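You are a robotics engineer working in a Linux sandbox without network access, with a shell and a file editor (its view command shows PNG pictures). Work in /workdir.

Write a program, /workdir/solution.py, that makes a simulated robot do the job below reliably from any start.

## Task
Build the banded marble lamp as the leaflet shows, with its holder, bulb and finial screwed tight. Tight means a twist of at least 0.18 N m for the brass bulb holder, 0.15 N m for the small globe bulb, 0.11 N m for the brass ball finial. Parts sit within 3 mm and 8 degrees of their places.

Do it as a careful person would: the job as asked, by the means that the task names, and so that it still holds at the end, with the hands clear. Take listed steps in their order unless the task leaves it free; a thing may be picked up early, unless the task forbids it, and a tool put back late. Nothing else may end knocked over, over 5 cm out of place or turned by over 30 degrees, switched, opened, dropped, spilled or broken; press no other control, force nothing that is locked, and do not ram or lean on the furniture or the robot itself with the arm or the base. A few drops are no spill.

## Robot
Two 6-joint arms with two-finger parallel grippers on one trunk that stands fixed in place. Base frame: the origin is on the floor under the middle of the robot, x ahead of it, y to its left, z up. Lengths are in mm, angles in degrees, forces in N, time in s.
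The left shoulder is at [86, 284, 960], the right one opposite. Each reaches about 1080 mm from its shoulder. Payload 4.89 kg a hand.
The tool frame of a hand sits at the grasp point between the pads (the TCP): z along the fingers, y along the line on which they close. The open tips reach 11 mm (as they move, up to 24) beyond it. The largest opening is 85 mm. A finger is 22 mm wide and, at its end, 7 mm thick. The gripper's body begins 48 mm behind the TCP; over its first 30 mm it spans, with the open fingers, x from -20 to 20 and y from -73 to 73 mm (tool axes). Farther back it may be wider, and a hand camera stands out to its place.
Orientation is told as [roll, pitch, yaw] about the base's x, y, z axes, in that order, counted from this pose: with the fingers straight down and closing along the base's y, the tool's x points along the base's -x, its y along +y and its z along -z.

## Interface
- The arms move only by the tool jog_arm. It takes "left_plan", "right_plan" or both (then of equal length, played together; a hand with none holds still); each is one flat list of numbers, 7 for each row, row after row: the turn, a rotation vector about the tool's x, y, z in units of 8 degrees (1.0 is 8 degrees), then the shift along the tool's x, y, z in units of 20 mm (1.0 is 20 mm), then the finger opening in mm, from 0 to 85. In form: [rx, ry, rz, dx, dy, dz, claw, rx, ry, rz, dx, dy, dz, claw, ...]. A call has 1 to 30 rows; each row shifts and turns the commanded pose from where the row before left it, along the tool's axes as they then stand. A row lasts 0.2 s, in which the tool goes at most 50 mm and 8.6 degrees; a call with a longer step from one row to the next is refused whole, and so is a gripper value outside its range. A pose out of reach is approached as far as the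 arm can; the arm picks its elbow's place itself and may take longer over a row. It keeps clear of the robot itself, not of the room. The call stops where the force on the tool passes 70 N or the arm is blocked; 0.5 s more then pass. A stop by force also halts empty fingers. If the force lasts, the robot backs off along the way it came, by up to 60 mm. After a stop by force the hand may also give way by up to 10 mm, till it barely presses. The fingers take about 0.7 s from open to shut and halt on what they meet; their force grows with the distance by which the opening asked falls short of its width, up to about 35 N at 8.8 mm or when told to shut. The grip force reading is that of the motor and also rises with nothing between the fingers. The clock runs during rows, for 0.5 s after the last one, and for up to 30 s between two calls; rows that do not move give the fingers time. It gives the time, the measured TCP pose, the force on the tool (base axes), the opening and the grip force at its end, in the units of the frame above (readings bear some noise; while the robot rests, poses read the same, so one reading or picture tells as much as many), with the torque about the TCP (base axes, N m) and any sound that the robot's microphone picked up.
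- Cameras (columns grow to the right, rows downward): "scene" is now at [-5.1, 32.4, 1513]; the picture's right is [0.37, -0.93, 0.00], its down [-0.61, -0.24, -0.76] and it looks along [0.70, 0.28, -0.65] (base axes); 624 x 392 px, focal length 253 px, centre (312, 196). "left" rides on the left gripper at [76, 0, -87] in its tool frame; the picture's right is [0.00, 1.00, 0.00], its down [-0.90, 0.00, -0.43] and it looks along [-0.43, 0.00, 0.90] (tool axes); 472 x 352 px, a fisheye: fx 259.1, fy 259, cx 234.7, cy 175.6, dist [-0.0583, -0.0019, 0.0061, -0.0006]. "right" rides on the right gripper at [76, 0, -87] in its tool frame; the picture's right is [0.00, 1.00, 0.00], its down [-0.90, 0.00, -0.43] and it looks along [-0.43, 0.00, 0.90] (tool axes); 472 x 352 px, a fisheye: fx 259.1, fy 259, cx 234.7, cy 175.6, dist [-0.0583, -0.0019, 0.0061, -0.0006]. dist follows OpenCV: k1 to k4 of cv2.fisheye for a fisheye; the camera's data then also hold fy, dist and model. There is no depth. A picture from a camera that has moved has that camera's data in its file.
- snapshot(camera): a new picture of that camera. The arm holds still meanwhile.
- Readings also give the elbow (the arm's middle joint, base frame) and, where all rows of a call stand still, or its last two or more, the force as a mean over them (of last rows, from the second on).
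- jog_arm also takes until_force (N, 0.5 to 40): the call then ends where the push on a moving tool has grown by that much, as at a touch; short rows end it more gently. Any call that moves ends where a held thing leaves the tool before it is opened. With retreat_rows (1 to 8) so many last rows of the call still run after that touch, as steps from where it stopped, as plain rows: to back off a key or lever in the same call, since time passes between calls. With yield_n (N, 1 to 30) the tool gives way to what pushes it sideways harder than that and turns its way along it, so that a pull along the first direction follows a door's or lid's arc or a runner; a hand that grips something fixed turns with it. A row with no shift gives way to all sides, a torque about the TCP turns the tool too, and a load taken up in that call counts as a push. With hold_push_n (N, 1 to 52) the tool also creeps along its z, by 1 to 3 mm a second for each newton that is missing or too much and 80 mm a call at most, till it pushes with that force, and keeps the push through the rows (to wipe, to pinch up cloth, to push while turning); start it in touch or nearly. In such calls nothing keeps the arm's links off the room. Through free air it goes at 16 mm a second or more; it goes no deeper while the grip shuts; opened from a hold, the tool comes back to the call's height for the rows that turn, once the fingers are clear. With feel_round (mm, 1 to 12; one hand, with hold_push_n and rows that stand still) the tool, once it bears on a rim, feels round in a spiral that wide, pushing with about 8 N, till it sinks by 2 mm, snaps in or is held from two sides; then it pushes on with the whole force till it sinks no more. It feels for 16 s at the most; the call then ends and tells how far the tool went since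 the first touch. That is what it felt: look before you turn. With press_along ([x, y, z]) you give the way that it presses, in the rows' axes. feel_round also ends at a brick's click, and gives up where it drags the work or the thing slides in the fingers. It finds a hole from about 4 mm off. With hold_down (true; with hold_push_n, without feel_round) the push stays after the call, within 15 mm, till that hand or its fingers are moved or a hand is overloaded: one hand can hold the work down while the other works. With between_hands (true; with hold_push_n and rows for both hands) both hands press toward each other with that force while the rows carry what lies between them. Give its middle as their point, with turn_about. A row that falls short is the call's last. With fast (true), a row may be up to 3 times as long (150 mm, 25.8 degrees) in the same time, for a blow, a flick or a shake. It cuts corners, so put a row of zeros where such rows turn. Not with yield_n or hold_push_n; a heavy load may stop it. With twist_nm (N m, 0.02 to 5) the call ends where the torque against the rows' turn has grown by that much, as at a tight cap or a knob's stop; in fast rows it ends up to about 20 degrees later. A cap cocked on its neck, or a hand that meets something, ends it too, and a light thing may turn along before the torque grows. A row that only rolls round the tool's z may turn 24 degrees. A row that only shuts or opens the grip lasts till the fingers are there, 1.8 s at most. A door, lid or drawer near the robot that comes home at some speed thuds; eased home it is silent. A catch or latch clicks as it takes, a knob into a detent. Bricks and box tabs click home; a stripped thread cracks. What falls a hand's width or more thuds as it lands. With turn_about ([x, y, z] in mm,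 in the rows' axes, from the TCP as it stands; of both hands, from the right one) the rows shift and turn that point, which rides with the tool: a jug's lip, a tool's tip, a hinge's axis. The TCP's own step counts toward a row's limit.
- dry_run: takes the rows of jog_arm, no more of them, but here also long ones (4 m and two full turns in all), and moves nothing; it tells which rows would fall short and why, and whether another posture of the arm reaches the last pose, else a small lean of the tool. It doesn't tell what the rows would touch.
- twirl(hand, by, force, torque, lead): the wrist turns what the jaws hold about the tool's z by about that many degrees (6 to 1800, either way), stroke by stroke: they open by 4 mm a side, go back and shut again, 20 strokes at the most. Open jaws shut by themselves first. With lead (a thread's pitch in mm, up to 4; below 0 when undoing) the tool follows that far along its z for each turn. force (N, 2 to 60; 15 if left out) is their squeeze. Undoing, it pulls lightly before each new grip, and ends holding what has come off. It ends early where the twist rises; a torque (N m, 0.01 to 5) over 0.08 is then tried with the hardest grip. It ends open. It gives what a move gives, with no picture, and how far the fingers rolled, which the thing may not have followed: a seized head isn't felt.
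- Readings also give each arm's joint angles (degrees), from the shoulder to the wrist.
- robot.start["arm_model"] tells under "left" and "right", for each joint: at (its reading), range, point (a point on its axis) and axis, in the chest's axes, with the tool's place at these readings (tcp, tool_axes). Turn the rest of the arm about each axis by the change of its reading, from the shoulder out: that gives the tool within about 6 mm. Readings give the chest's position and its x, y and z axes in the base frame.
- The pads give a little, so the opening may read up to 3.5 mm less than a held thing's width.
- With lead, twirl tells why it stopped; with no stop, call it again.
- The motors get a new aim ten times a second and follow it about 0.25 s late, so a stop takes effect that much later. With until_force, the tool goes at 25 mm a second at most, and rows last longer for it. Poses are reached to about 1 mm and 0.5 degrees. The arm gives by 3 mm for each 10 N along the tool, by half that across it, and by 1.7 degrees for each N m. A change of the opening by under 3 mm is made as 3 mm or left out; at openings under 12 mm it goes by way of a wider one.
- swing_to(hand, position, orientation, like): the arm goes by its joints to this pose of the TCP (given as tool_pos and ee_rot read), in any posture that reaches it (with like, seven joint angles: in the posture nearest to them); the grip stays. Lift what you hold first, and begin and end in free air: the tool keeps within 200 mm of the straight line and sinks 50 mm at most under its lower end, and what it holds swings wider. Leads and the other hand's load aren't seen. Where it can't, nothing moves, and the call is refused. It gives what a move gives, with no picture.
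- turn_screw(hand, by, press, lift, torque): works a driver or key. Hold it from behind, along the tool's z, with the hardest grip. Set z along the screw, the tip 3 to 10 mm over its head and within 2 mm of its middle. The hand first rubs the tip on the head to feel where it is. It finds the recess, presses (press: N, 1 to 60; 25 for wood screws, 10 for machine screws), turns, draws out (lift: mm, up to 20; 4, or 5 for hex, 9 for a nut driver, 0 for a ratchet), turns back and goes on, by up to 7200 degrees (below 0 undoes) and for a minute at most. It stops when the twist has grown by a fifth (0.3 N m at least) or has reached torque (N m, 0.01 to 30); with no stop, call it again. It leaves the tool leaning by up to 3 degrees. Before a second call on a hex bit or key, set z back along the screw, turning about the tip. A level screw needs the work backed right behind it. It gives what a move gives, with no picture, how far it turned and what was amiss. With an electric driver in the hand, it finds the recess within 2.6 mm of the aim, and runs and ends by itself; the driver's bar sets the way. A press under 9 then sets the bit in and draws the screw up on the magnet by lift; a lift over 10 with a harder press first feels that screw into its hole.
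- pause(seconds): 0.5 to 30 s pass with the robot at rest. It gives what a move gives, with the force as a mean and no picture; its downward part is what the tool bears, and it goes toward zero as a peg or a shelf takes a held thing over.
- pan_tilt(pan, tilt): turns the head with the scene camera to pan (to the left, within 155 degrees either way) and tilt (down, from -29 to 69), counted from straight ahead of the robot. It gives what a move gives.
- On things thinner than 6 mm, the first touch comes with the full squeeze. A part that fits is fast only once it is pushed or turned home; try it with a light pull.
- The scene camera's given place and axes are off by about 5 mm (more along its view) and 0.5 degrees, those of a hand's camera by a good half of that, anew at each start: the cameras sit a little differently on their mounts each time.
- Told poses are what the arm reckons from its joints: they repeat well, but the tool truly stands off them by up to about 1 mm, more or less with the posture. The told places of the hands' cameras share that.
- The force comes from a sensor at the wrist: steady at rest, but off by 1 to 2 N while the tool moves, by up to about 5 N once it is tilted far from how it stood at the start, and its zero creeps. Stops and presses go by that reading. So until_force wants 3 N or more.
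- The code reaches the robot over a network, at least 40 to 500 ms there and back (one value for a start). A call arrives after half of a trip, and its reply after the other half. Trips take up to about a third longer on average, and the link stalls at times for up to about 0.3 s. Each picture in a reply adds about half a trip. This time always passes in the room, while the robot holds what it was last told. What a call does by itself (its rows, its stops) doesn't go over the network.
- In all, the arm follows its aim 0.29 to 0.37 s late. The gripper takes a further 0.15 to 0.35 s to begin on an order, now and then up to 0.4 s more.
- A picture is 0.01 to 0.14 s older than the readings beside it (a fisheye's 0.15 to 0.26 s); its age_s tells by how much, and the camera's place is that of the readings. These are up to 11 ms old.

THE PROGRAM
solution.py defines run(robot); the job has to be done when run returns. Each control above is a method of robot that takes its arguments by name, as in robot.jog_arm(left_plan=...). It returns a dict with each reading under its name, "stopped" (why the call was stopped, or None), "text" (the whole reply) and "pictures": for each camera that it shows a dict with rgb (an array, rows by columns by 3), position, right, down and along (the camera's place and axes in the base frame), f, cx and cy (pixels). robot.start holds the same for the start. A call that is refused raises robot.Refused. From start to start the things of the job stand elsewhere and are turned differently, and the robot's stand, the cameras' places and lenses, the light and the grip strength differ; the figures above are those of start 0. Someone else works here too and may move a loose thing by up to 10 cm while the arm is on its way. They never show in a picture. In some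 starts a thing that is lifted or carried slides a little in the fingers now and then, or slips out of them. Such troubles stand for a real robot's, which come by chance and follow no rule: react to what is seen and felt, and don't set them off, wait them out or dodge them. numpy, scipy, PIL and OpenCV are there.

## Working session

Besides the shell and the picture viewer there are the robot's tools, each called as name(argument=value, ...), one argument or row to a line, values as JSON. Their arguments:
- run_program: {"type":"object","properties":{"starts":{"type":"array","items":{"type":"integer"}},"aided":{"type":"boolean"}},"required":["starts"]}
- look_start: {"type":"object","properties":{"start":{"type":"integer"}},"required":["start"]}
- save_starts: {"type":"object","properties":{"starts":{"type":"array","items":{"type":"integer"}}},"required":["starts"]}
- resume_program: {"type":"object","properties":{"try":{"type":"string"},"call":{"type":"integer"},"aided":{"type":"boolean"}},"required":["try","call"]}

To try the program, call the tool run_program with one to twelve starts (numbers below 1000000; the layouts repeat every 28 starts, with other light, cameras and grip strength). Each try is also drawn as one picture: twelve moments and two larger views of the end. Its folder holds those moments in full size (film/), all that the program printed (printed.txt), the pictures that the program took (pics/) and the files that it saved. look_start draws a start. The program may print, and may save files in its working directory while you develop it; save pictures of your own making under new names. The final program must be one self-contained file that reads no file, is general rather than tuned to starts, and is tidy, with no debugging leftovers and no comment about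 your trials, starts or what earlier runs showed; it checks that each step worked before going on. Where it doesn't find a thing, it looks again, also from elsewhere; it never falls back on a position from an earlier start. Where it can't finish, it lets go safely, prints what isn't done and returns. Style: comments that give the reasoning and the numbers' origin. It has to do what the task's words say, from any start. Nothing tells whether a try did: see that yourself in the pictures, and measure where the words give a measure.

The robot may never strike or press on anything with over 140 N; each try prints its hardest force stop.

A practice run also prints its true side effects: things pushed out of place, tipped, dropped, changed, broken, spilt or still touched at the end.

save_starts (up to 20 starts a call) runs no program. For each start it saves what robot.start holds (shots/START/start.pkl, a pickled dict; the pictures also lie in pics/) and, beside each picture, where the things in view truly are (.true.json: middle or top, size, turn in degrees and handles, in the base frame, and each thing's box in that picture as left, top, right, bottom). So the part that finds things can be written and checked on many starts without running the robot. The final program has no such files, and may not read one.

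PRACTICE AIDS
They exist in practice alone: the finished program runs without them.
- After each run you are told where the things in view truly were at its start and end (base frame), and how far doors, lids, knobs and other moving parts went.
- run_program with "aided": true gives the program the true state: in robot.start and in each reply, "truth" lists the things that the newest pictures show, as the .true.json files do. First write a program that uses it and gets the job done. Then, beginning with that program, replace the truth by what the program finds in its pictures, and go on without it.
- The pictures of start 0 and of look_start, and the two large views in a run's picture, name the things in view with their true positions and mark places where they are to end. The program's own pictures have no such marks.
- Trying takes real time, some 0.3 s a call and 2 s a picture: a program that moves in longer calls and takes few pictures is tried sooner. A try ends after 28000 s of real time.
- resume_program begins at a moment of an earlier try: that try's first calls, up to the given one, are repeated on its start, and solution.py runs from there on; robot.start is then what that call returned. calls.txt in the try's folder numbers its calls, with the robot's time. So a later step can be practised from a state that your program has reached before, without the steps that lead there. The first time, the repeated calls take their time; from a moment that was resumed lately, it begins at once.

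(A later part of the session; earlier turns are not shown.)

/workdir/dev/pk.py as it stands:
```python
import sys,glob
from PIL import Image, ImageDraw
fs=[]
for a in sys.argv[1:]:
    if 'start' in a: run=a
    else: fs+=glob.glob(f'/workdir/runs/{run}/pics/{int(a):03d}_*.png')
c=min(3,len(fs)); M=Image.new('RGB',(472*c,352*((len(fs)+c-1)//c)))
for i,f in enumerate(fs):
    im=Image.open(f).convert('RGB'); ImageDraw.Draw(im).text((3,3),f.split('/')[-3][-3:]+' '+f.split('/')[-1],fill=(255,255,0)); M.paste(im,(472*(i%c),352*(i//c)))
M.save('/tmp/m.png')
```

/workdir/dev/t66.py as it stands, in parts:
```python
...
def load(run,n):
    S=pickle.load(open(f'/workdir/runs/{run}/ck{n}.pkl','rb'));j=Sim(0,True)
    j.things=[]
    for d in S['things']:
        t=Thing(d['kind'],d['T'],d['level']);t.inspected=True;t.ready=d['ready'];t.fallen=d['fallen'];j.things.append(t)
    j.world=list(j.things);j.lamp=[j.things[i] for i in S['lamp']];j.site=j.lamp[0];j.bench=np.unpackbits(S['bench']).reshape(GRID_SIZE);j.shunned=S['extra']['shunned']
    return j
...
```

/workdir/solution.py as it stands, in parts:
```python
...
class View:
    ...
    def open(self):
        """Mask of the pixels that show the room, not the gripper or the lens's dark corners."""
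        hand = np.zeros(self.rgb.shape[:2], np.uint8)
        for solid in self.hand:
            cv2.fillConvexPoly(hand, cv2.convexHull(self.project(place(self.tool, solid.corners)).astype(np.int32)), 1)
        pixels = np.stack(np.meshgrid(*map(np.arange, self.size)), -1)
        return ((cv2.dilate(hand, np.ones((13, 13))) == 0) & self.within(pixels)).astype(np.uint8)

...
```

View /tmp/m151.png

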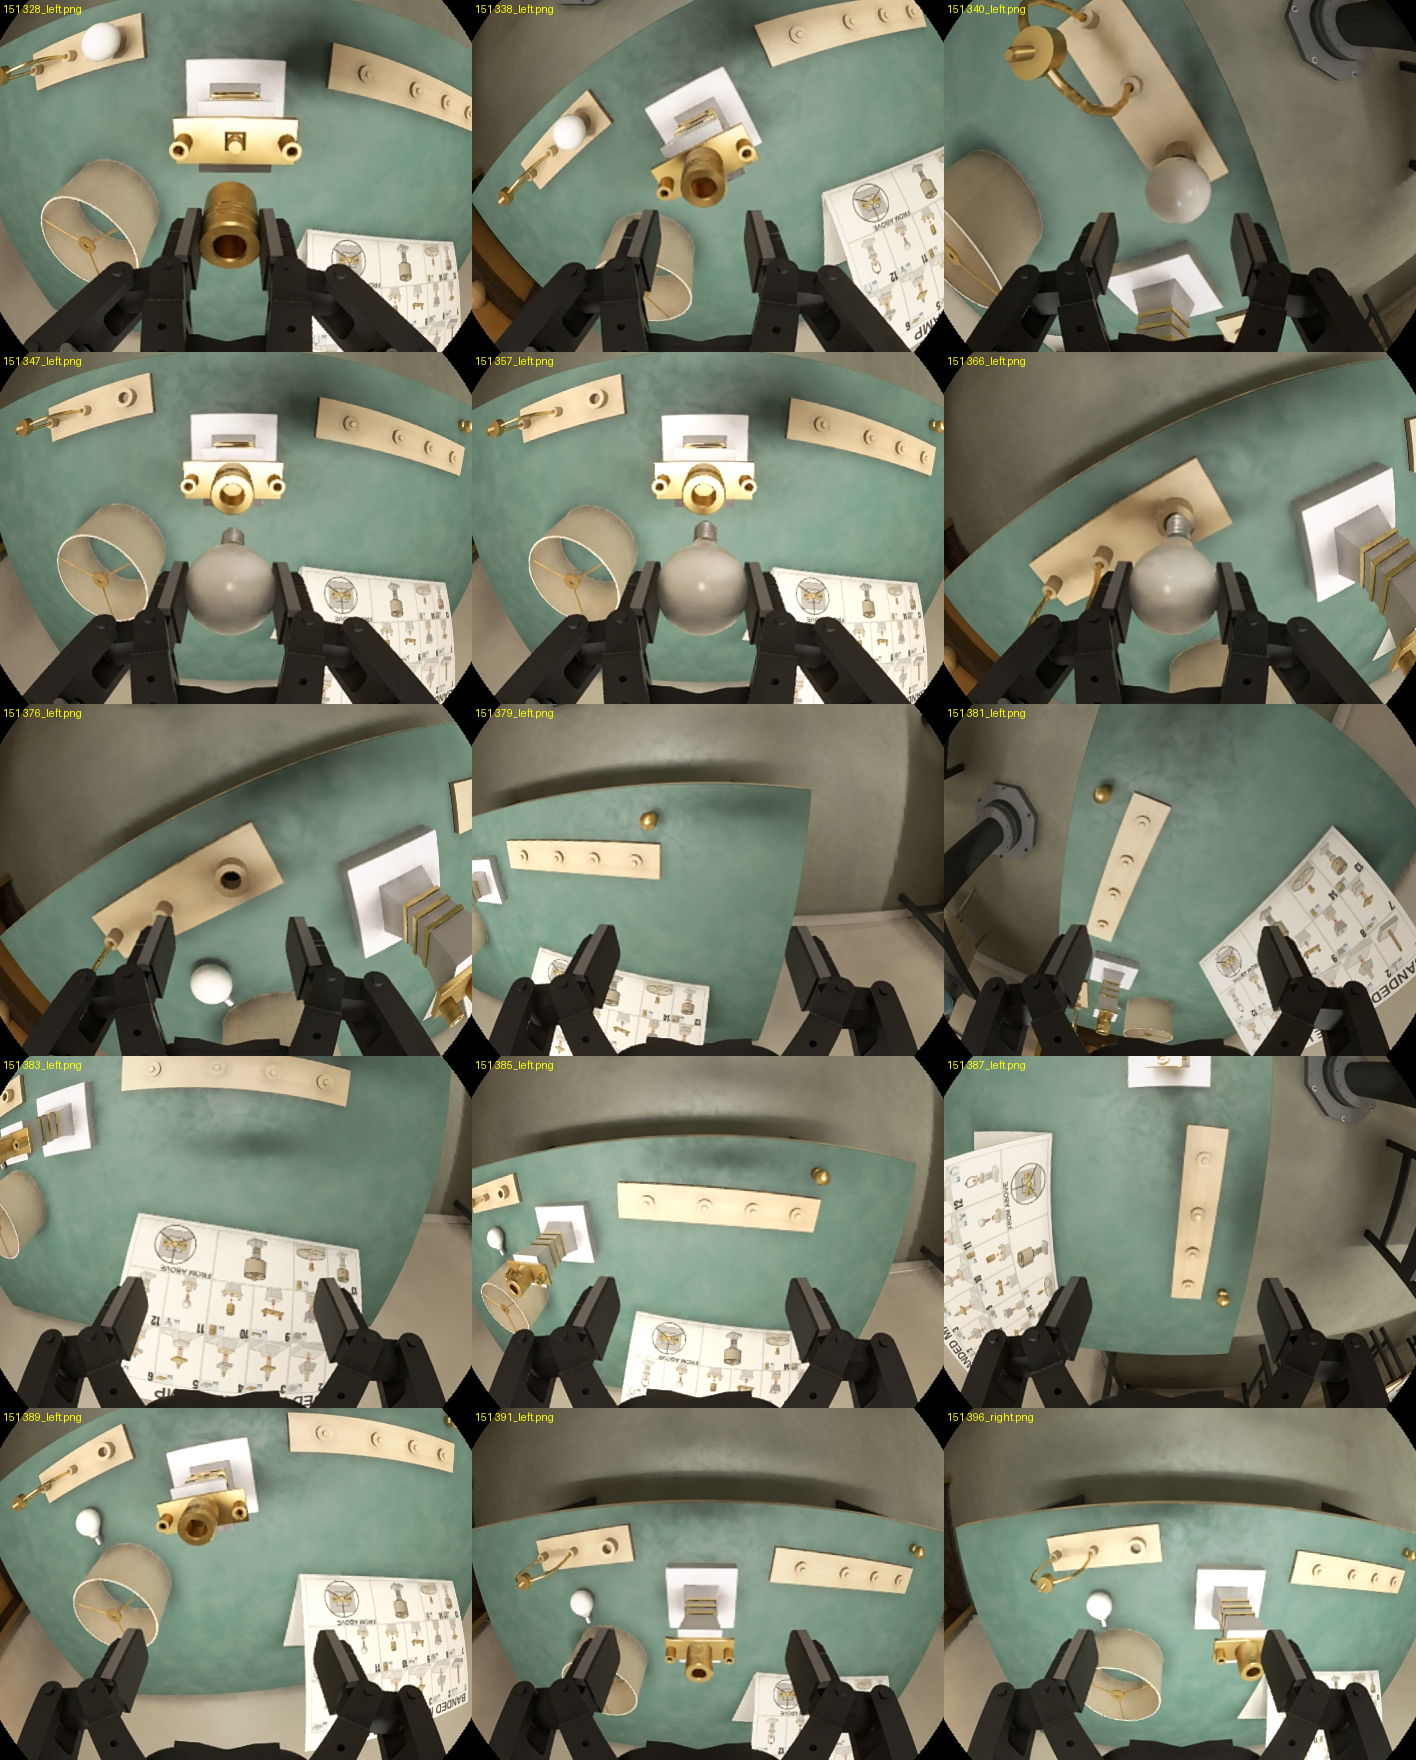

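View /tmp/m2.png

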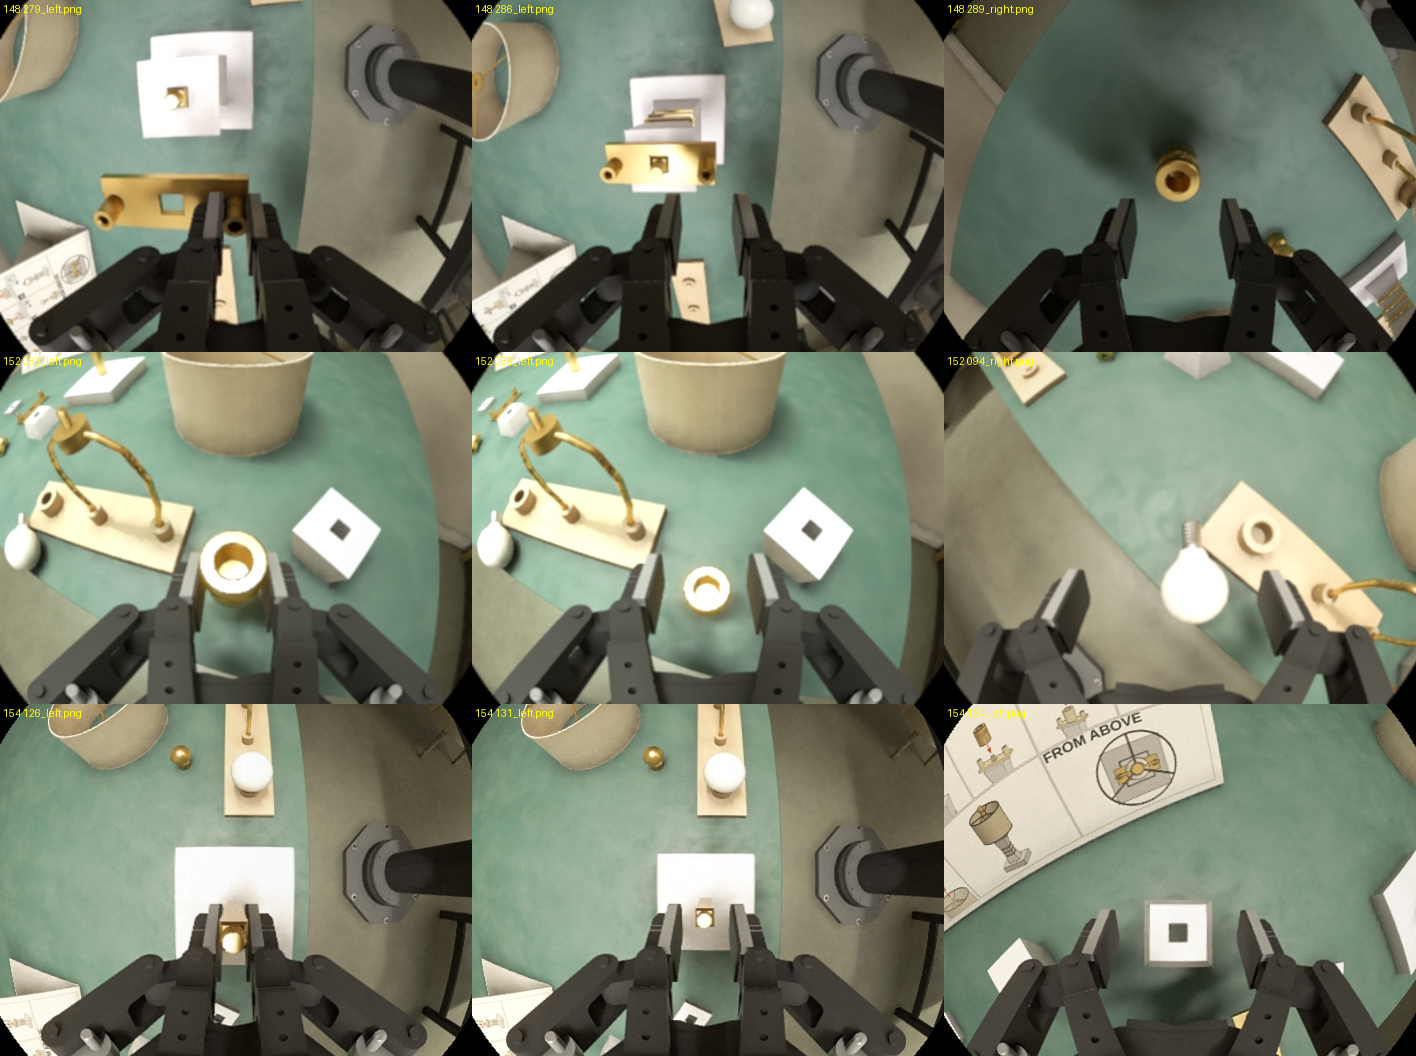

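View /tmp/m3.png

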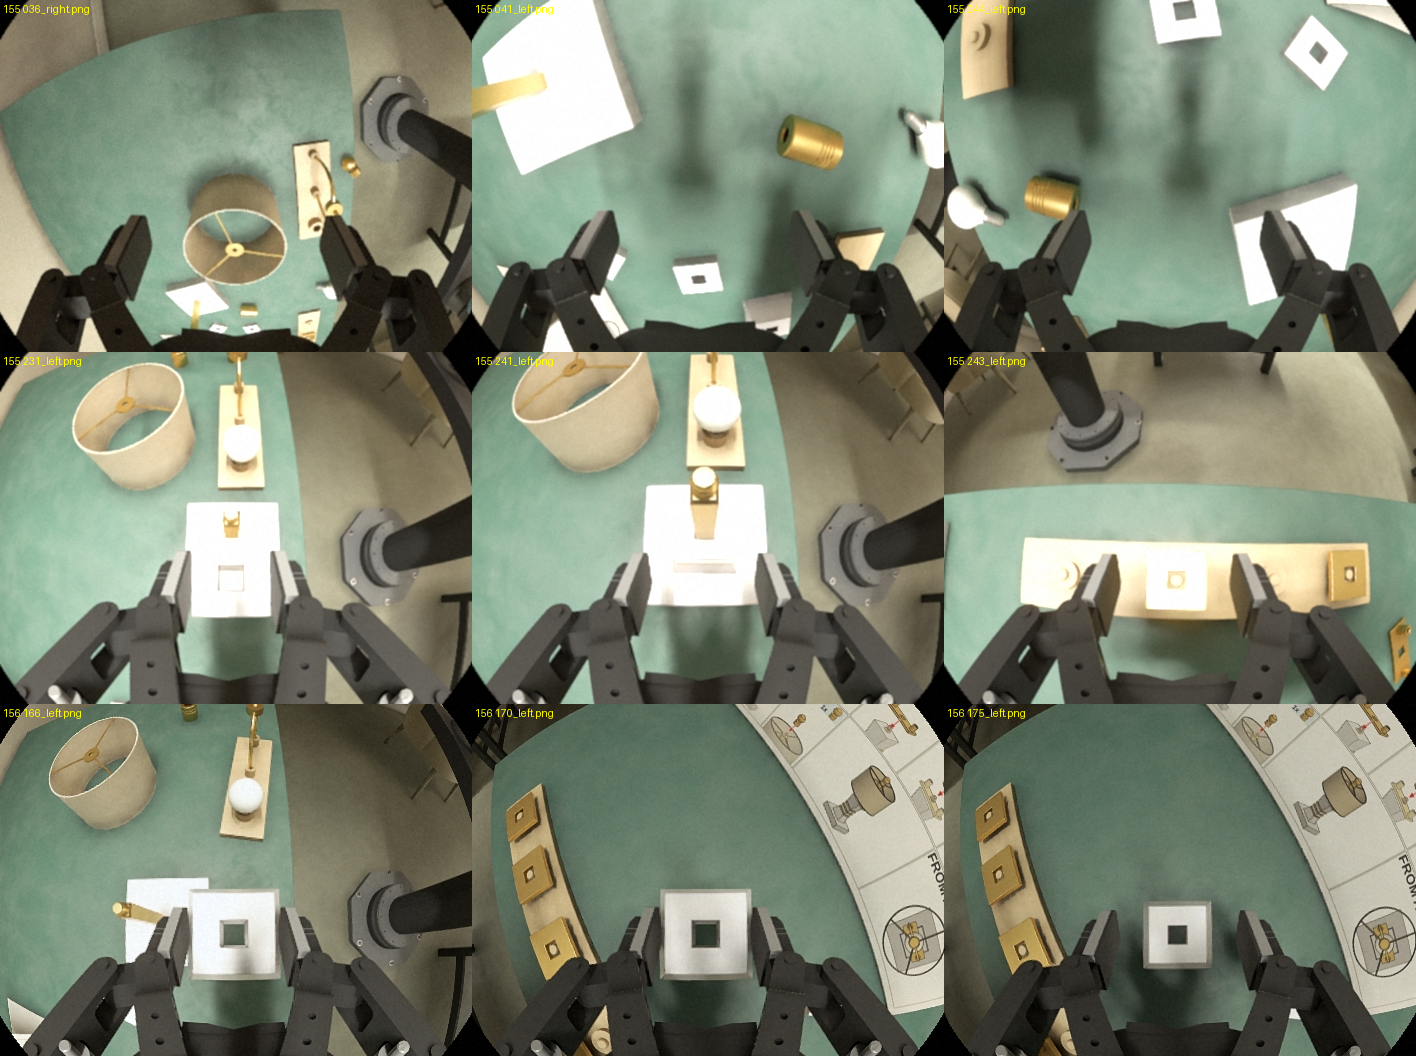

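```bash
cd /workdir; sed -n 338,378p runs/037_start151/calls.txt | tr '\n' ';'; echo; grep -n "met nothing" -B38 -A25 solution.py | sed -n 1,150p; python3 - <<'E'
import json,numpy as np
for n in (340,347,357,366,376):
    d=json.load(open(f'/workdir/runs/037_start151/pics/{n}_left.json')); print(n,np.round(d['position'],1),np.round(d['along'],3),np.round(d['right'],3))
E
```

```text
338 1030.2 s snapshot;339 1037.0 s jog_arm;340 1037.4 s snapshot;341 1040.3 s jog_arm;342 1040.7 s snapshot;343 1045.3 s jog_arm;344 1051.0 s jog_arm;345 1053.2 s jog_arm;346 1053.6 s snapshot;347 1056.8 s jog_arm;348 1057.2 s snapshot;349 1061.8 s jog_arm;350 1062.1 s snapshot;351 1066.5 s jog_arm;352 1066.9 s snapshot;353 1070.1 s jog_arm;354 1070.4 s snapshot;355 1074.6 s jog_arm;356 1074.9 s snapshot;357 1088.5 s jog_arm;358 1089.9 s jog_arm;359 1090.3 s snapshot;360 1093.2 s jog_arm;361 1095.1 s jog_arm;362 1097.8 s jog_arm;363 1099.8 s jog_arm;364 1101.6 s jog_arm;365 1108.7 s jog_arm;366 1114.1 s jog_arm;367 1114.5 s snapshot;368 1117.8 s jog_arm;369 1119.7 s jog_arm;370 1121.8 s jog_arm;371 1124.1 s jog_arm;372 1124.4 s snapshot;373 1128.3 s jog_arm;374 1128.7 s snapshot;375 1131.5 s jog_arm;376 1133.4 s jog_arm;377 1135.6 s jog_arm;378 1137.7 s jog_arm;
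2211-        def sink():
2212-            arm.feel(shifted(arm.tool, (step.rests - 7 - height()) * UP))
2213-            if step.on_rod and step.home < height() < SHOULDER - 10:  # it only rubs
2214-                arm.feel(shifted(arm.tool, (step.rests - 7 - height()) * UP))
2215-            elif not (step.on_rod or step.thread) and step.home < height() < step.home + 6:  # no ledge is here, so it has slid
2216-                self.see_held(arm, arm.look())
2217-            return height() < step.home
2218-
2219-        def tap_round():
2220-            for way in circle(5)[[0, 2, 4, 1, 3]]:
2221-                arm.follow([shifted(arm.tool, 4 * UP), shifted(tool_at(height() + 4), step.taps * way)], step=15)
2222-                if sink():
2223-                    return
2224-
2225-        search = tap_round if step.taps else arm.feel_round
2226-        for _ in range(3):
2227-            self.go(arm, step.stand_off(tool_at(step.seat), step.halts[0]))
2228-            for halt in step.halts:
2229-                if halt < step.halts[0] and arm.feel(tool_at(halt), step=15) > 3:
2230-                    raise Trouble(f'the {part.kind} met something on its way down')
2231-                # Part and partner in one picture: what is left of the camera's errors shifts both alike.
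2232-                view = arm.look()
2233-                if self.see_held(arm, view) < FIRM:
2234-                    raise Trouble(f'the {part.kind} has shifted in the fingers')
2235-                self.confirm(self.partner(step)[0], [view])
2236-                arm.follow([tool_at(halt)], step=15)
2237-            if step.thread and angle(arm.in_hand[:3, 2], -UP) > 4:
2238-                raise Trouble(f'the {part.kind} sits askew in the fingers')
2239-            for over in (8, 4):  # each short move ends nearer its aim than a long one does
2240-                arm.follow([tool_at(step.meets + over)], step=15)
2241-            stuck_at = np.inf
2242-            while not sink():
2243-                if height() > stuck_at - 2:
2244-                    break
2245-                stuck_at = height()
2246-                search()
2247-            else:
2248-                if height() < step.rests - 5:
2249:                    raise Trouble(f'the {part.kind} met nothing', *self.partner(step)[0][:1])
2250-                if part.kind != 'harp' or self.see_held(arm, arm.look()) > FIRM and not astray(step, part, self.partner(step)[1]):
2251-                    return self.partner(step)[1] @ on_base
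2252-            arm.feel(shifted(arm.tool, (step.halts[0] - height()) * UP), force=12)
2253-        raise Trouble(f'the {part.kind} does not go on')
2254-
2255-    def screw(self, arm, step):
2256-        """Twirl the part till it is tight. The turns that this takes show whether it ran down its thread."""
2257-        part, thread, rolled, torque = arm.held, step.thread, 0, step.thread.asked
2258-        slid = arm.in_hand[2, 3] - (PINCH[part.kind][0] + fingertip(arm.width) - 10)
2259-        if slid > 4:  # it would screw itself out of the fingers, so they take it lower down
2260-            self.release(arm)
2261-            arm.feel(shifted(arm.tool, -slid * UP))
2262-        arm.held = None
2263-        for _ in range(8):
2264-            more, stopped = arm.twirl(np.clip(step.turns + 540 - rolled, 90, 1800), torque, thread.pitch)
2265-            rolled += more
2266-            if arm.empty:
2267-                raise Trouble(f'the {part.kind} has got out of the fingers', part)
2268-            if stopped and 'torque asked for' in stopped:
2269-                if rolled > 0.7 * step.turns:
2270-                    return
2271-                break
2272-            if stopped:  # the fingers slip before the twist is reached: a smaller margin has to do
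2273-                torque = max(0.85 * torque, 1.3 * thread.needed)
2274-            elif rolled > step.turns + 700:
340 [680.6 -70.6 955.6] [ 0.19   0.385 -0.903] [-0.898  0.441 -0.   ]
347 [ 749.5  145.  1096. ] [ 0.433 -0.006 -0.901] [ 0.009  1.    -0.002]
357 [ 750.4  144.8 1096.1] [ 0.426 -0.003 -0.904] [0.011 1.    0.001]
366 [646.   31.3 935.7] [ 0.388 -0.191 -0.902] [ 0.44   0.898 -0.001]
376 [645.3  32.7 955.4] [ 0.345 -0.169 -0.923] [ 0.425  0.905 -0.007]
```

```bash
cd /workdir; ls runs/037_start148/pics | grep png | awk -F_ '$1>=285 && $1<=340' | tr '\n' ' '; python3 dev/pk.py 037_start148 $(ls runs/037_start148/pics | grep png | awk -F_ '$1>=289 && $1<=335{print $1+0}' | tail -8) 289; python3 - <<'E'
from PIL import Image
M=Image.new('RGB',(1500,600))
for i,n in enumerate((347,357,366)):
    im=Image.open(f'/workdir/runs/037_start151/pics/{n}_left.png').convert('RGB').crop((160,110,310,290)).resize((500,600),Image.LANCZOS); M.paste(im,(500*i,0))
M.save('/tmp/z.png')
E
```

```text
286_left.png 289_right.png 299_left.png 301_left.png 303_left.png 305_left.png 308_left.png 310_left.png 312_left.png 316_right.png 318_right.png 320_right.png 322_right.png 325_right.png 327_right.png 329_right.png 331_right.png 333_right.png 335_right.png 338_right.png 
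```

View /tmp/z.png

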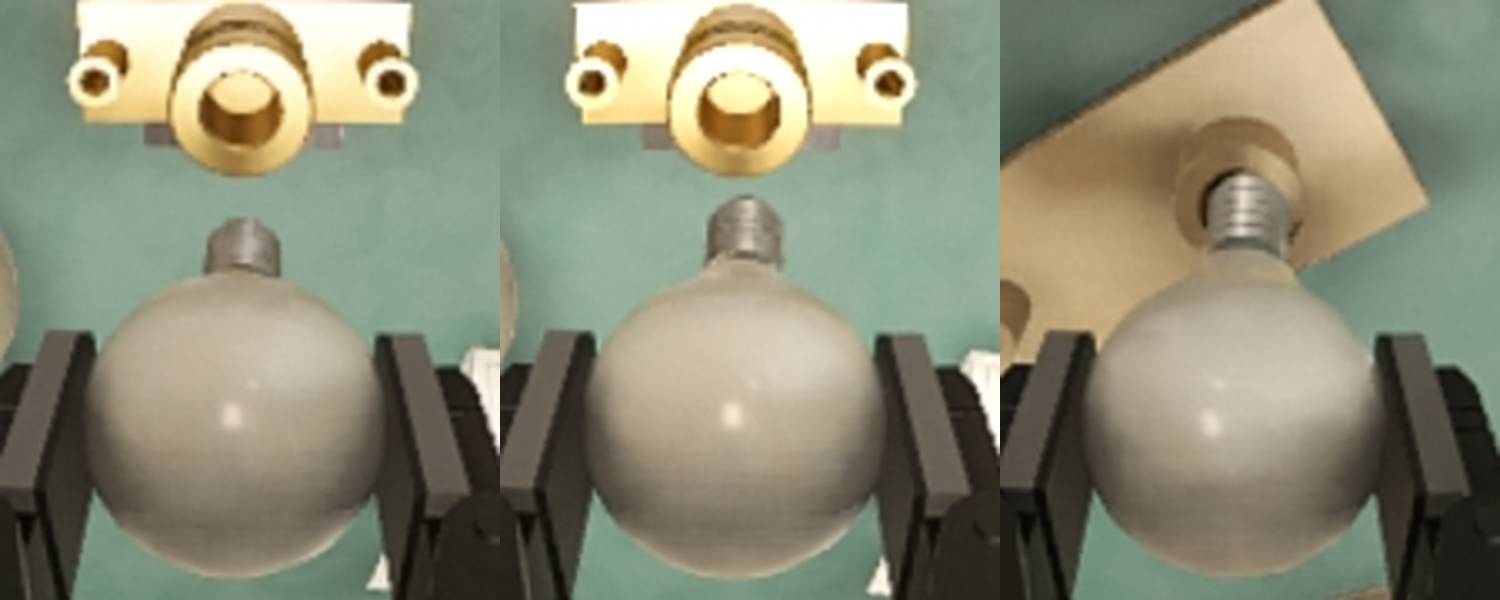

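View /tmp/m.png

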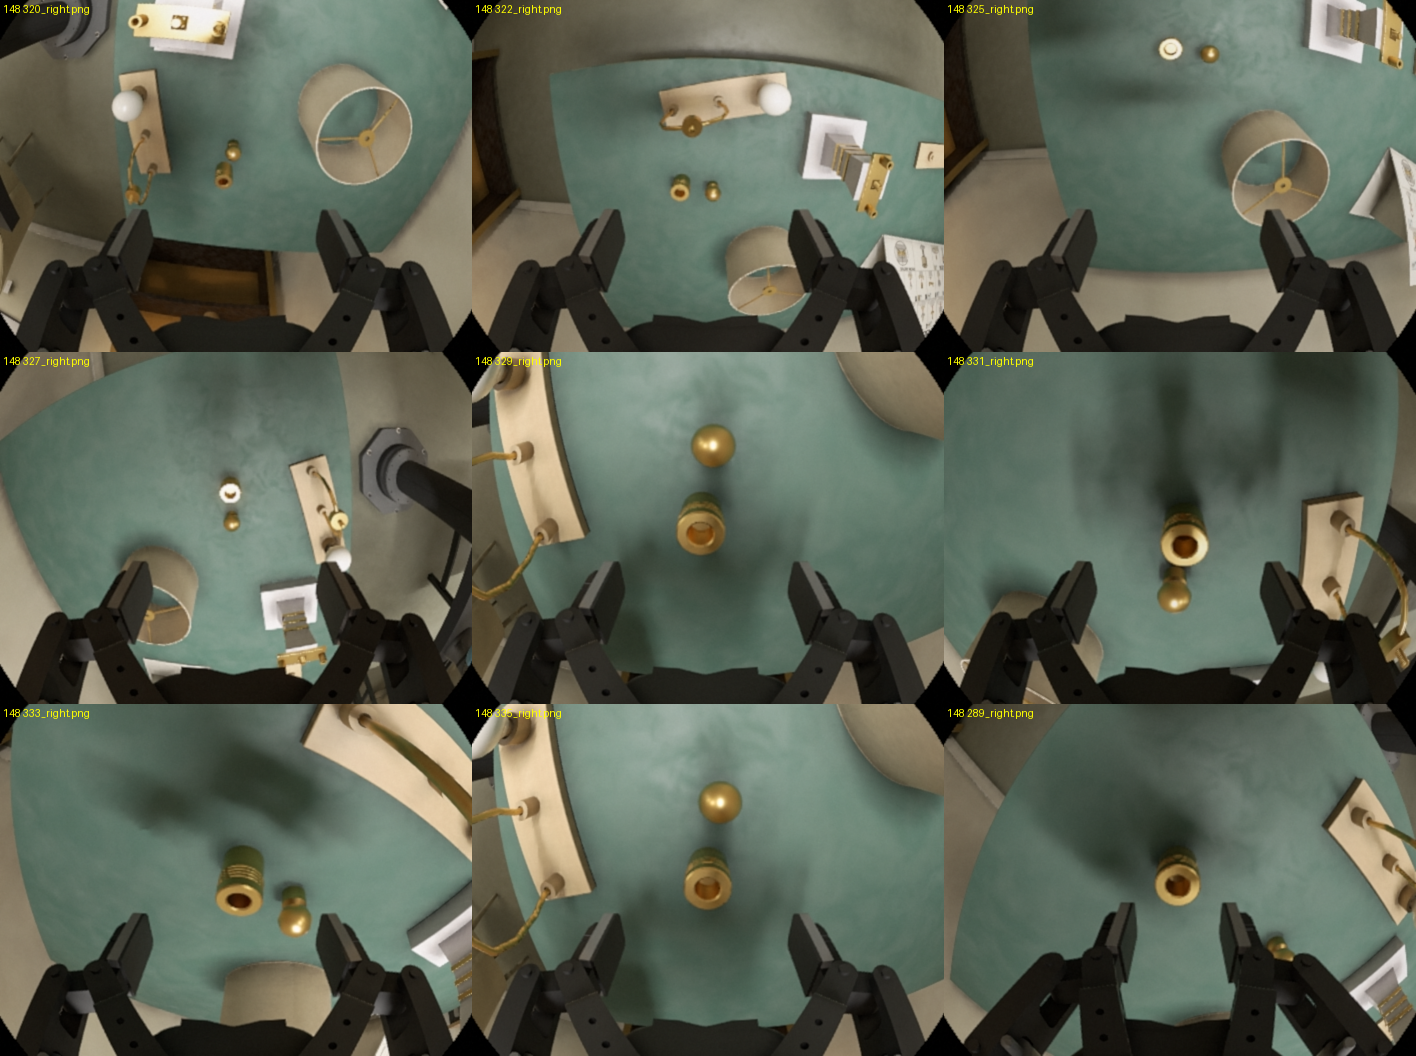

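```bash
cd /workdir; cmp solution.py runs/037_start157/solution.py && echo "identical to tested file"; grep -n -E "^(import|from) " solution.py; grep -n -E "print\(" solution.py; grep -n -E "[^._a-z]open\(|np\.load|np\.save|imread|imwrite|time\.sleep" solution.py; grep -n -i -E "#.*(earlier run|practice|layout|in one try|starts? [0-9]|turned out|TODO|XXX)" solution.py; grep -c "the lamp is built" runs/037_start*/printed.txt
```

```text
identical to tested file
11:import collections
12:import functools
13:import itertools
15:import cv2
16:import numpy as np
17:from scipy.spatial import ConvexHull
18:from scipy.spatial.distance import cdist
19:from scipy.spatial.transform import Rotation
666:def footprint(thing):
718:            cv2.fillConvexPoly(cells, footprint(thing), 0)
958:            on_it = mask & cv2.fillConvexPoly(np.zeros_like(mask), footprint(under), 1)
1727:        cv2.fillConvexPoly(bare, footprint(thing), 0)
2502:                print(f'{trouble}; looking again')
2519:                print(trouble)
2521:        print('not fitted: ' + ', '.join(undone) if undone else 'the lamp is built, and holder, bulb and finial are tight')
441:    def open(self):
runs/037_start146/printed.txt:1
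runs/037_start147/printed.txt:1
runs/037_start148/printed.txt:1
runs/037_start149/printed.txt:1
runs/037_start150/printed.txt:1
runs/037_start151/printed.txt:1
runs/037_start152/printed.txt:1
runs/037_start153/printed.txt:1
runs/037_start154/printed.txt:1
runs/037_start155/printed.txt:1
runs/037_start156/printed.txt:1
runs/037_start157/printed.txt:1
```

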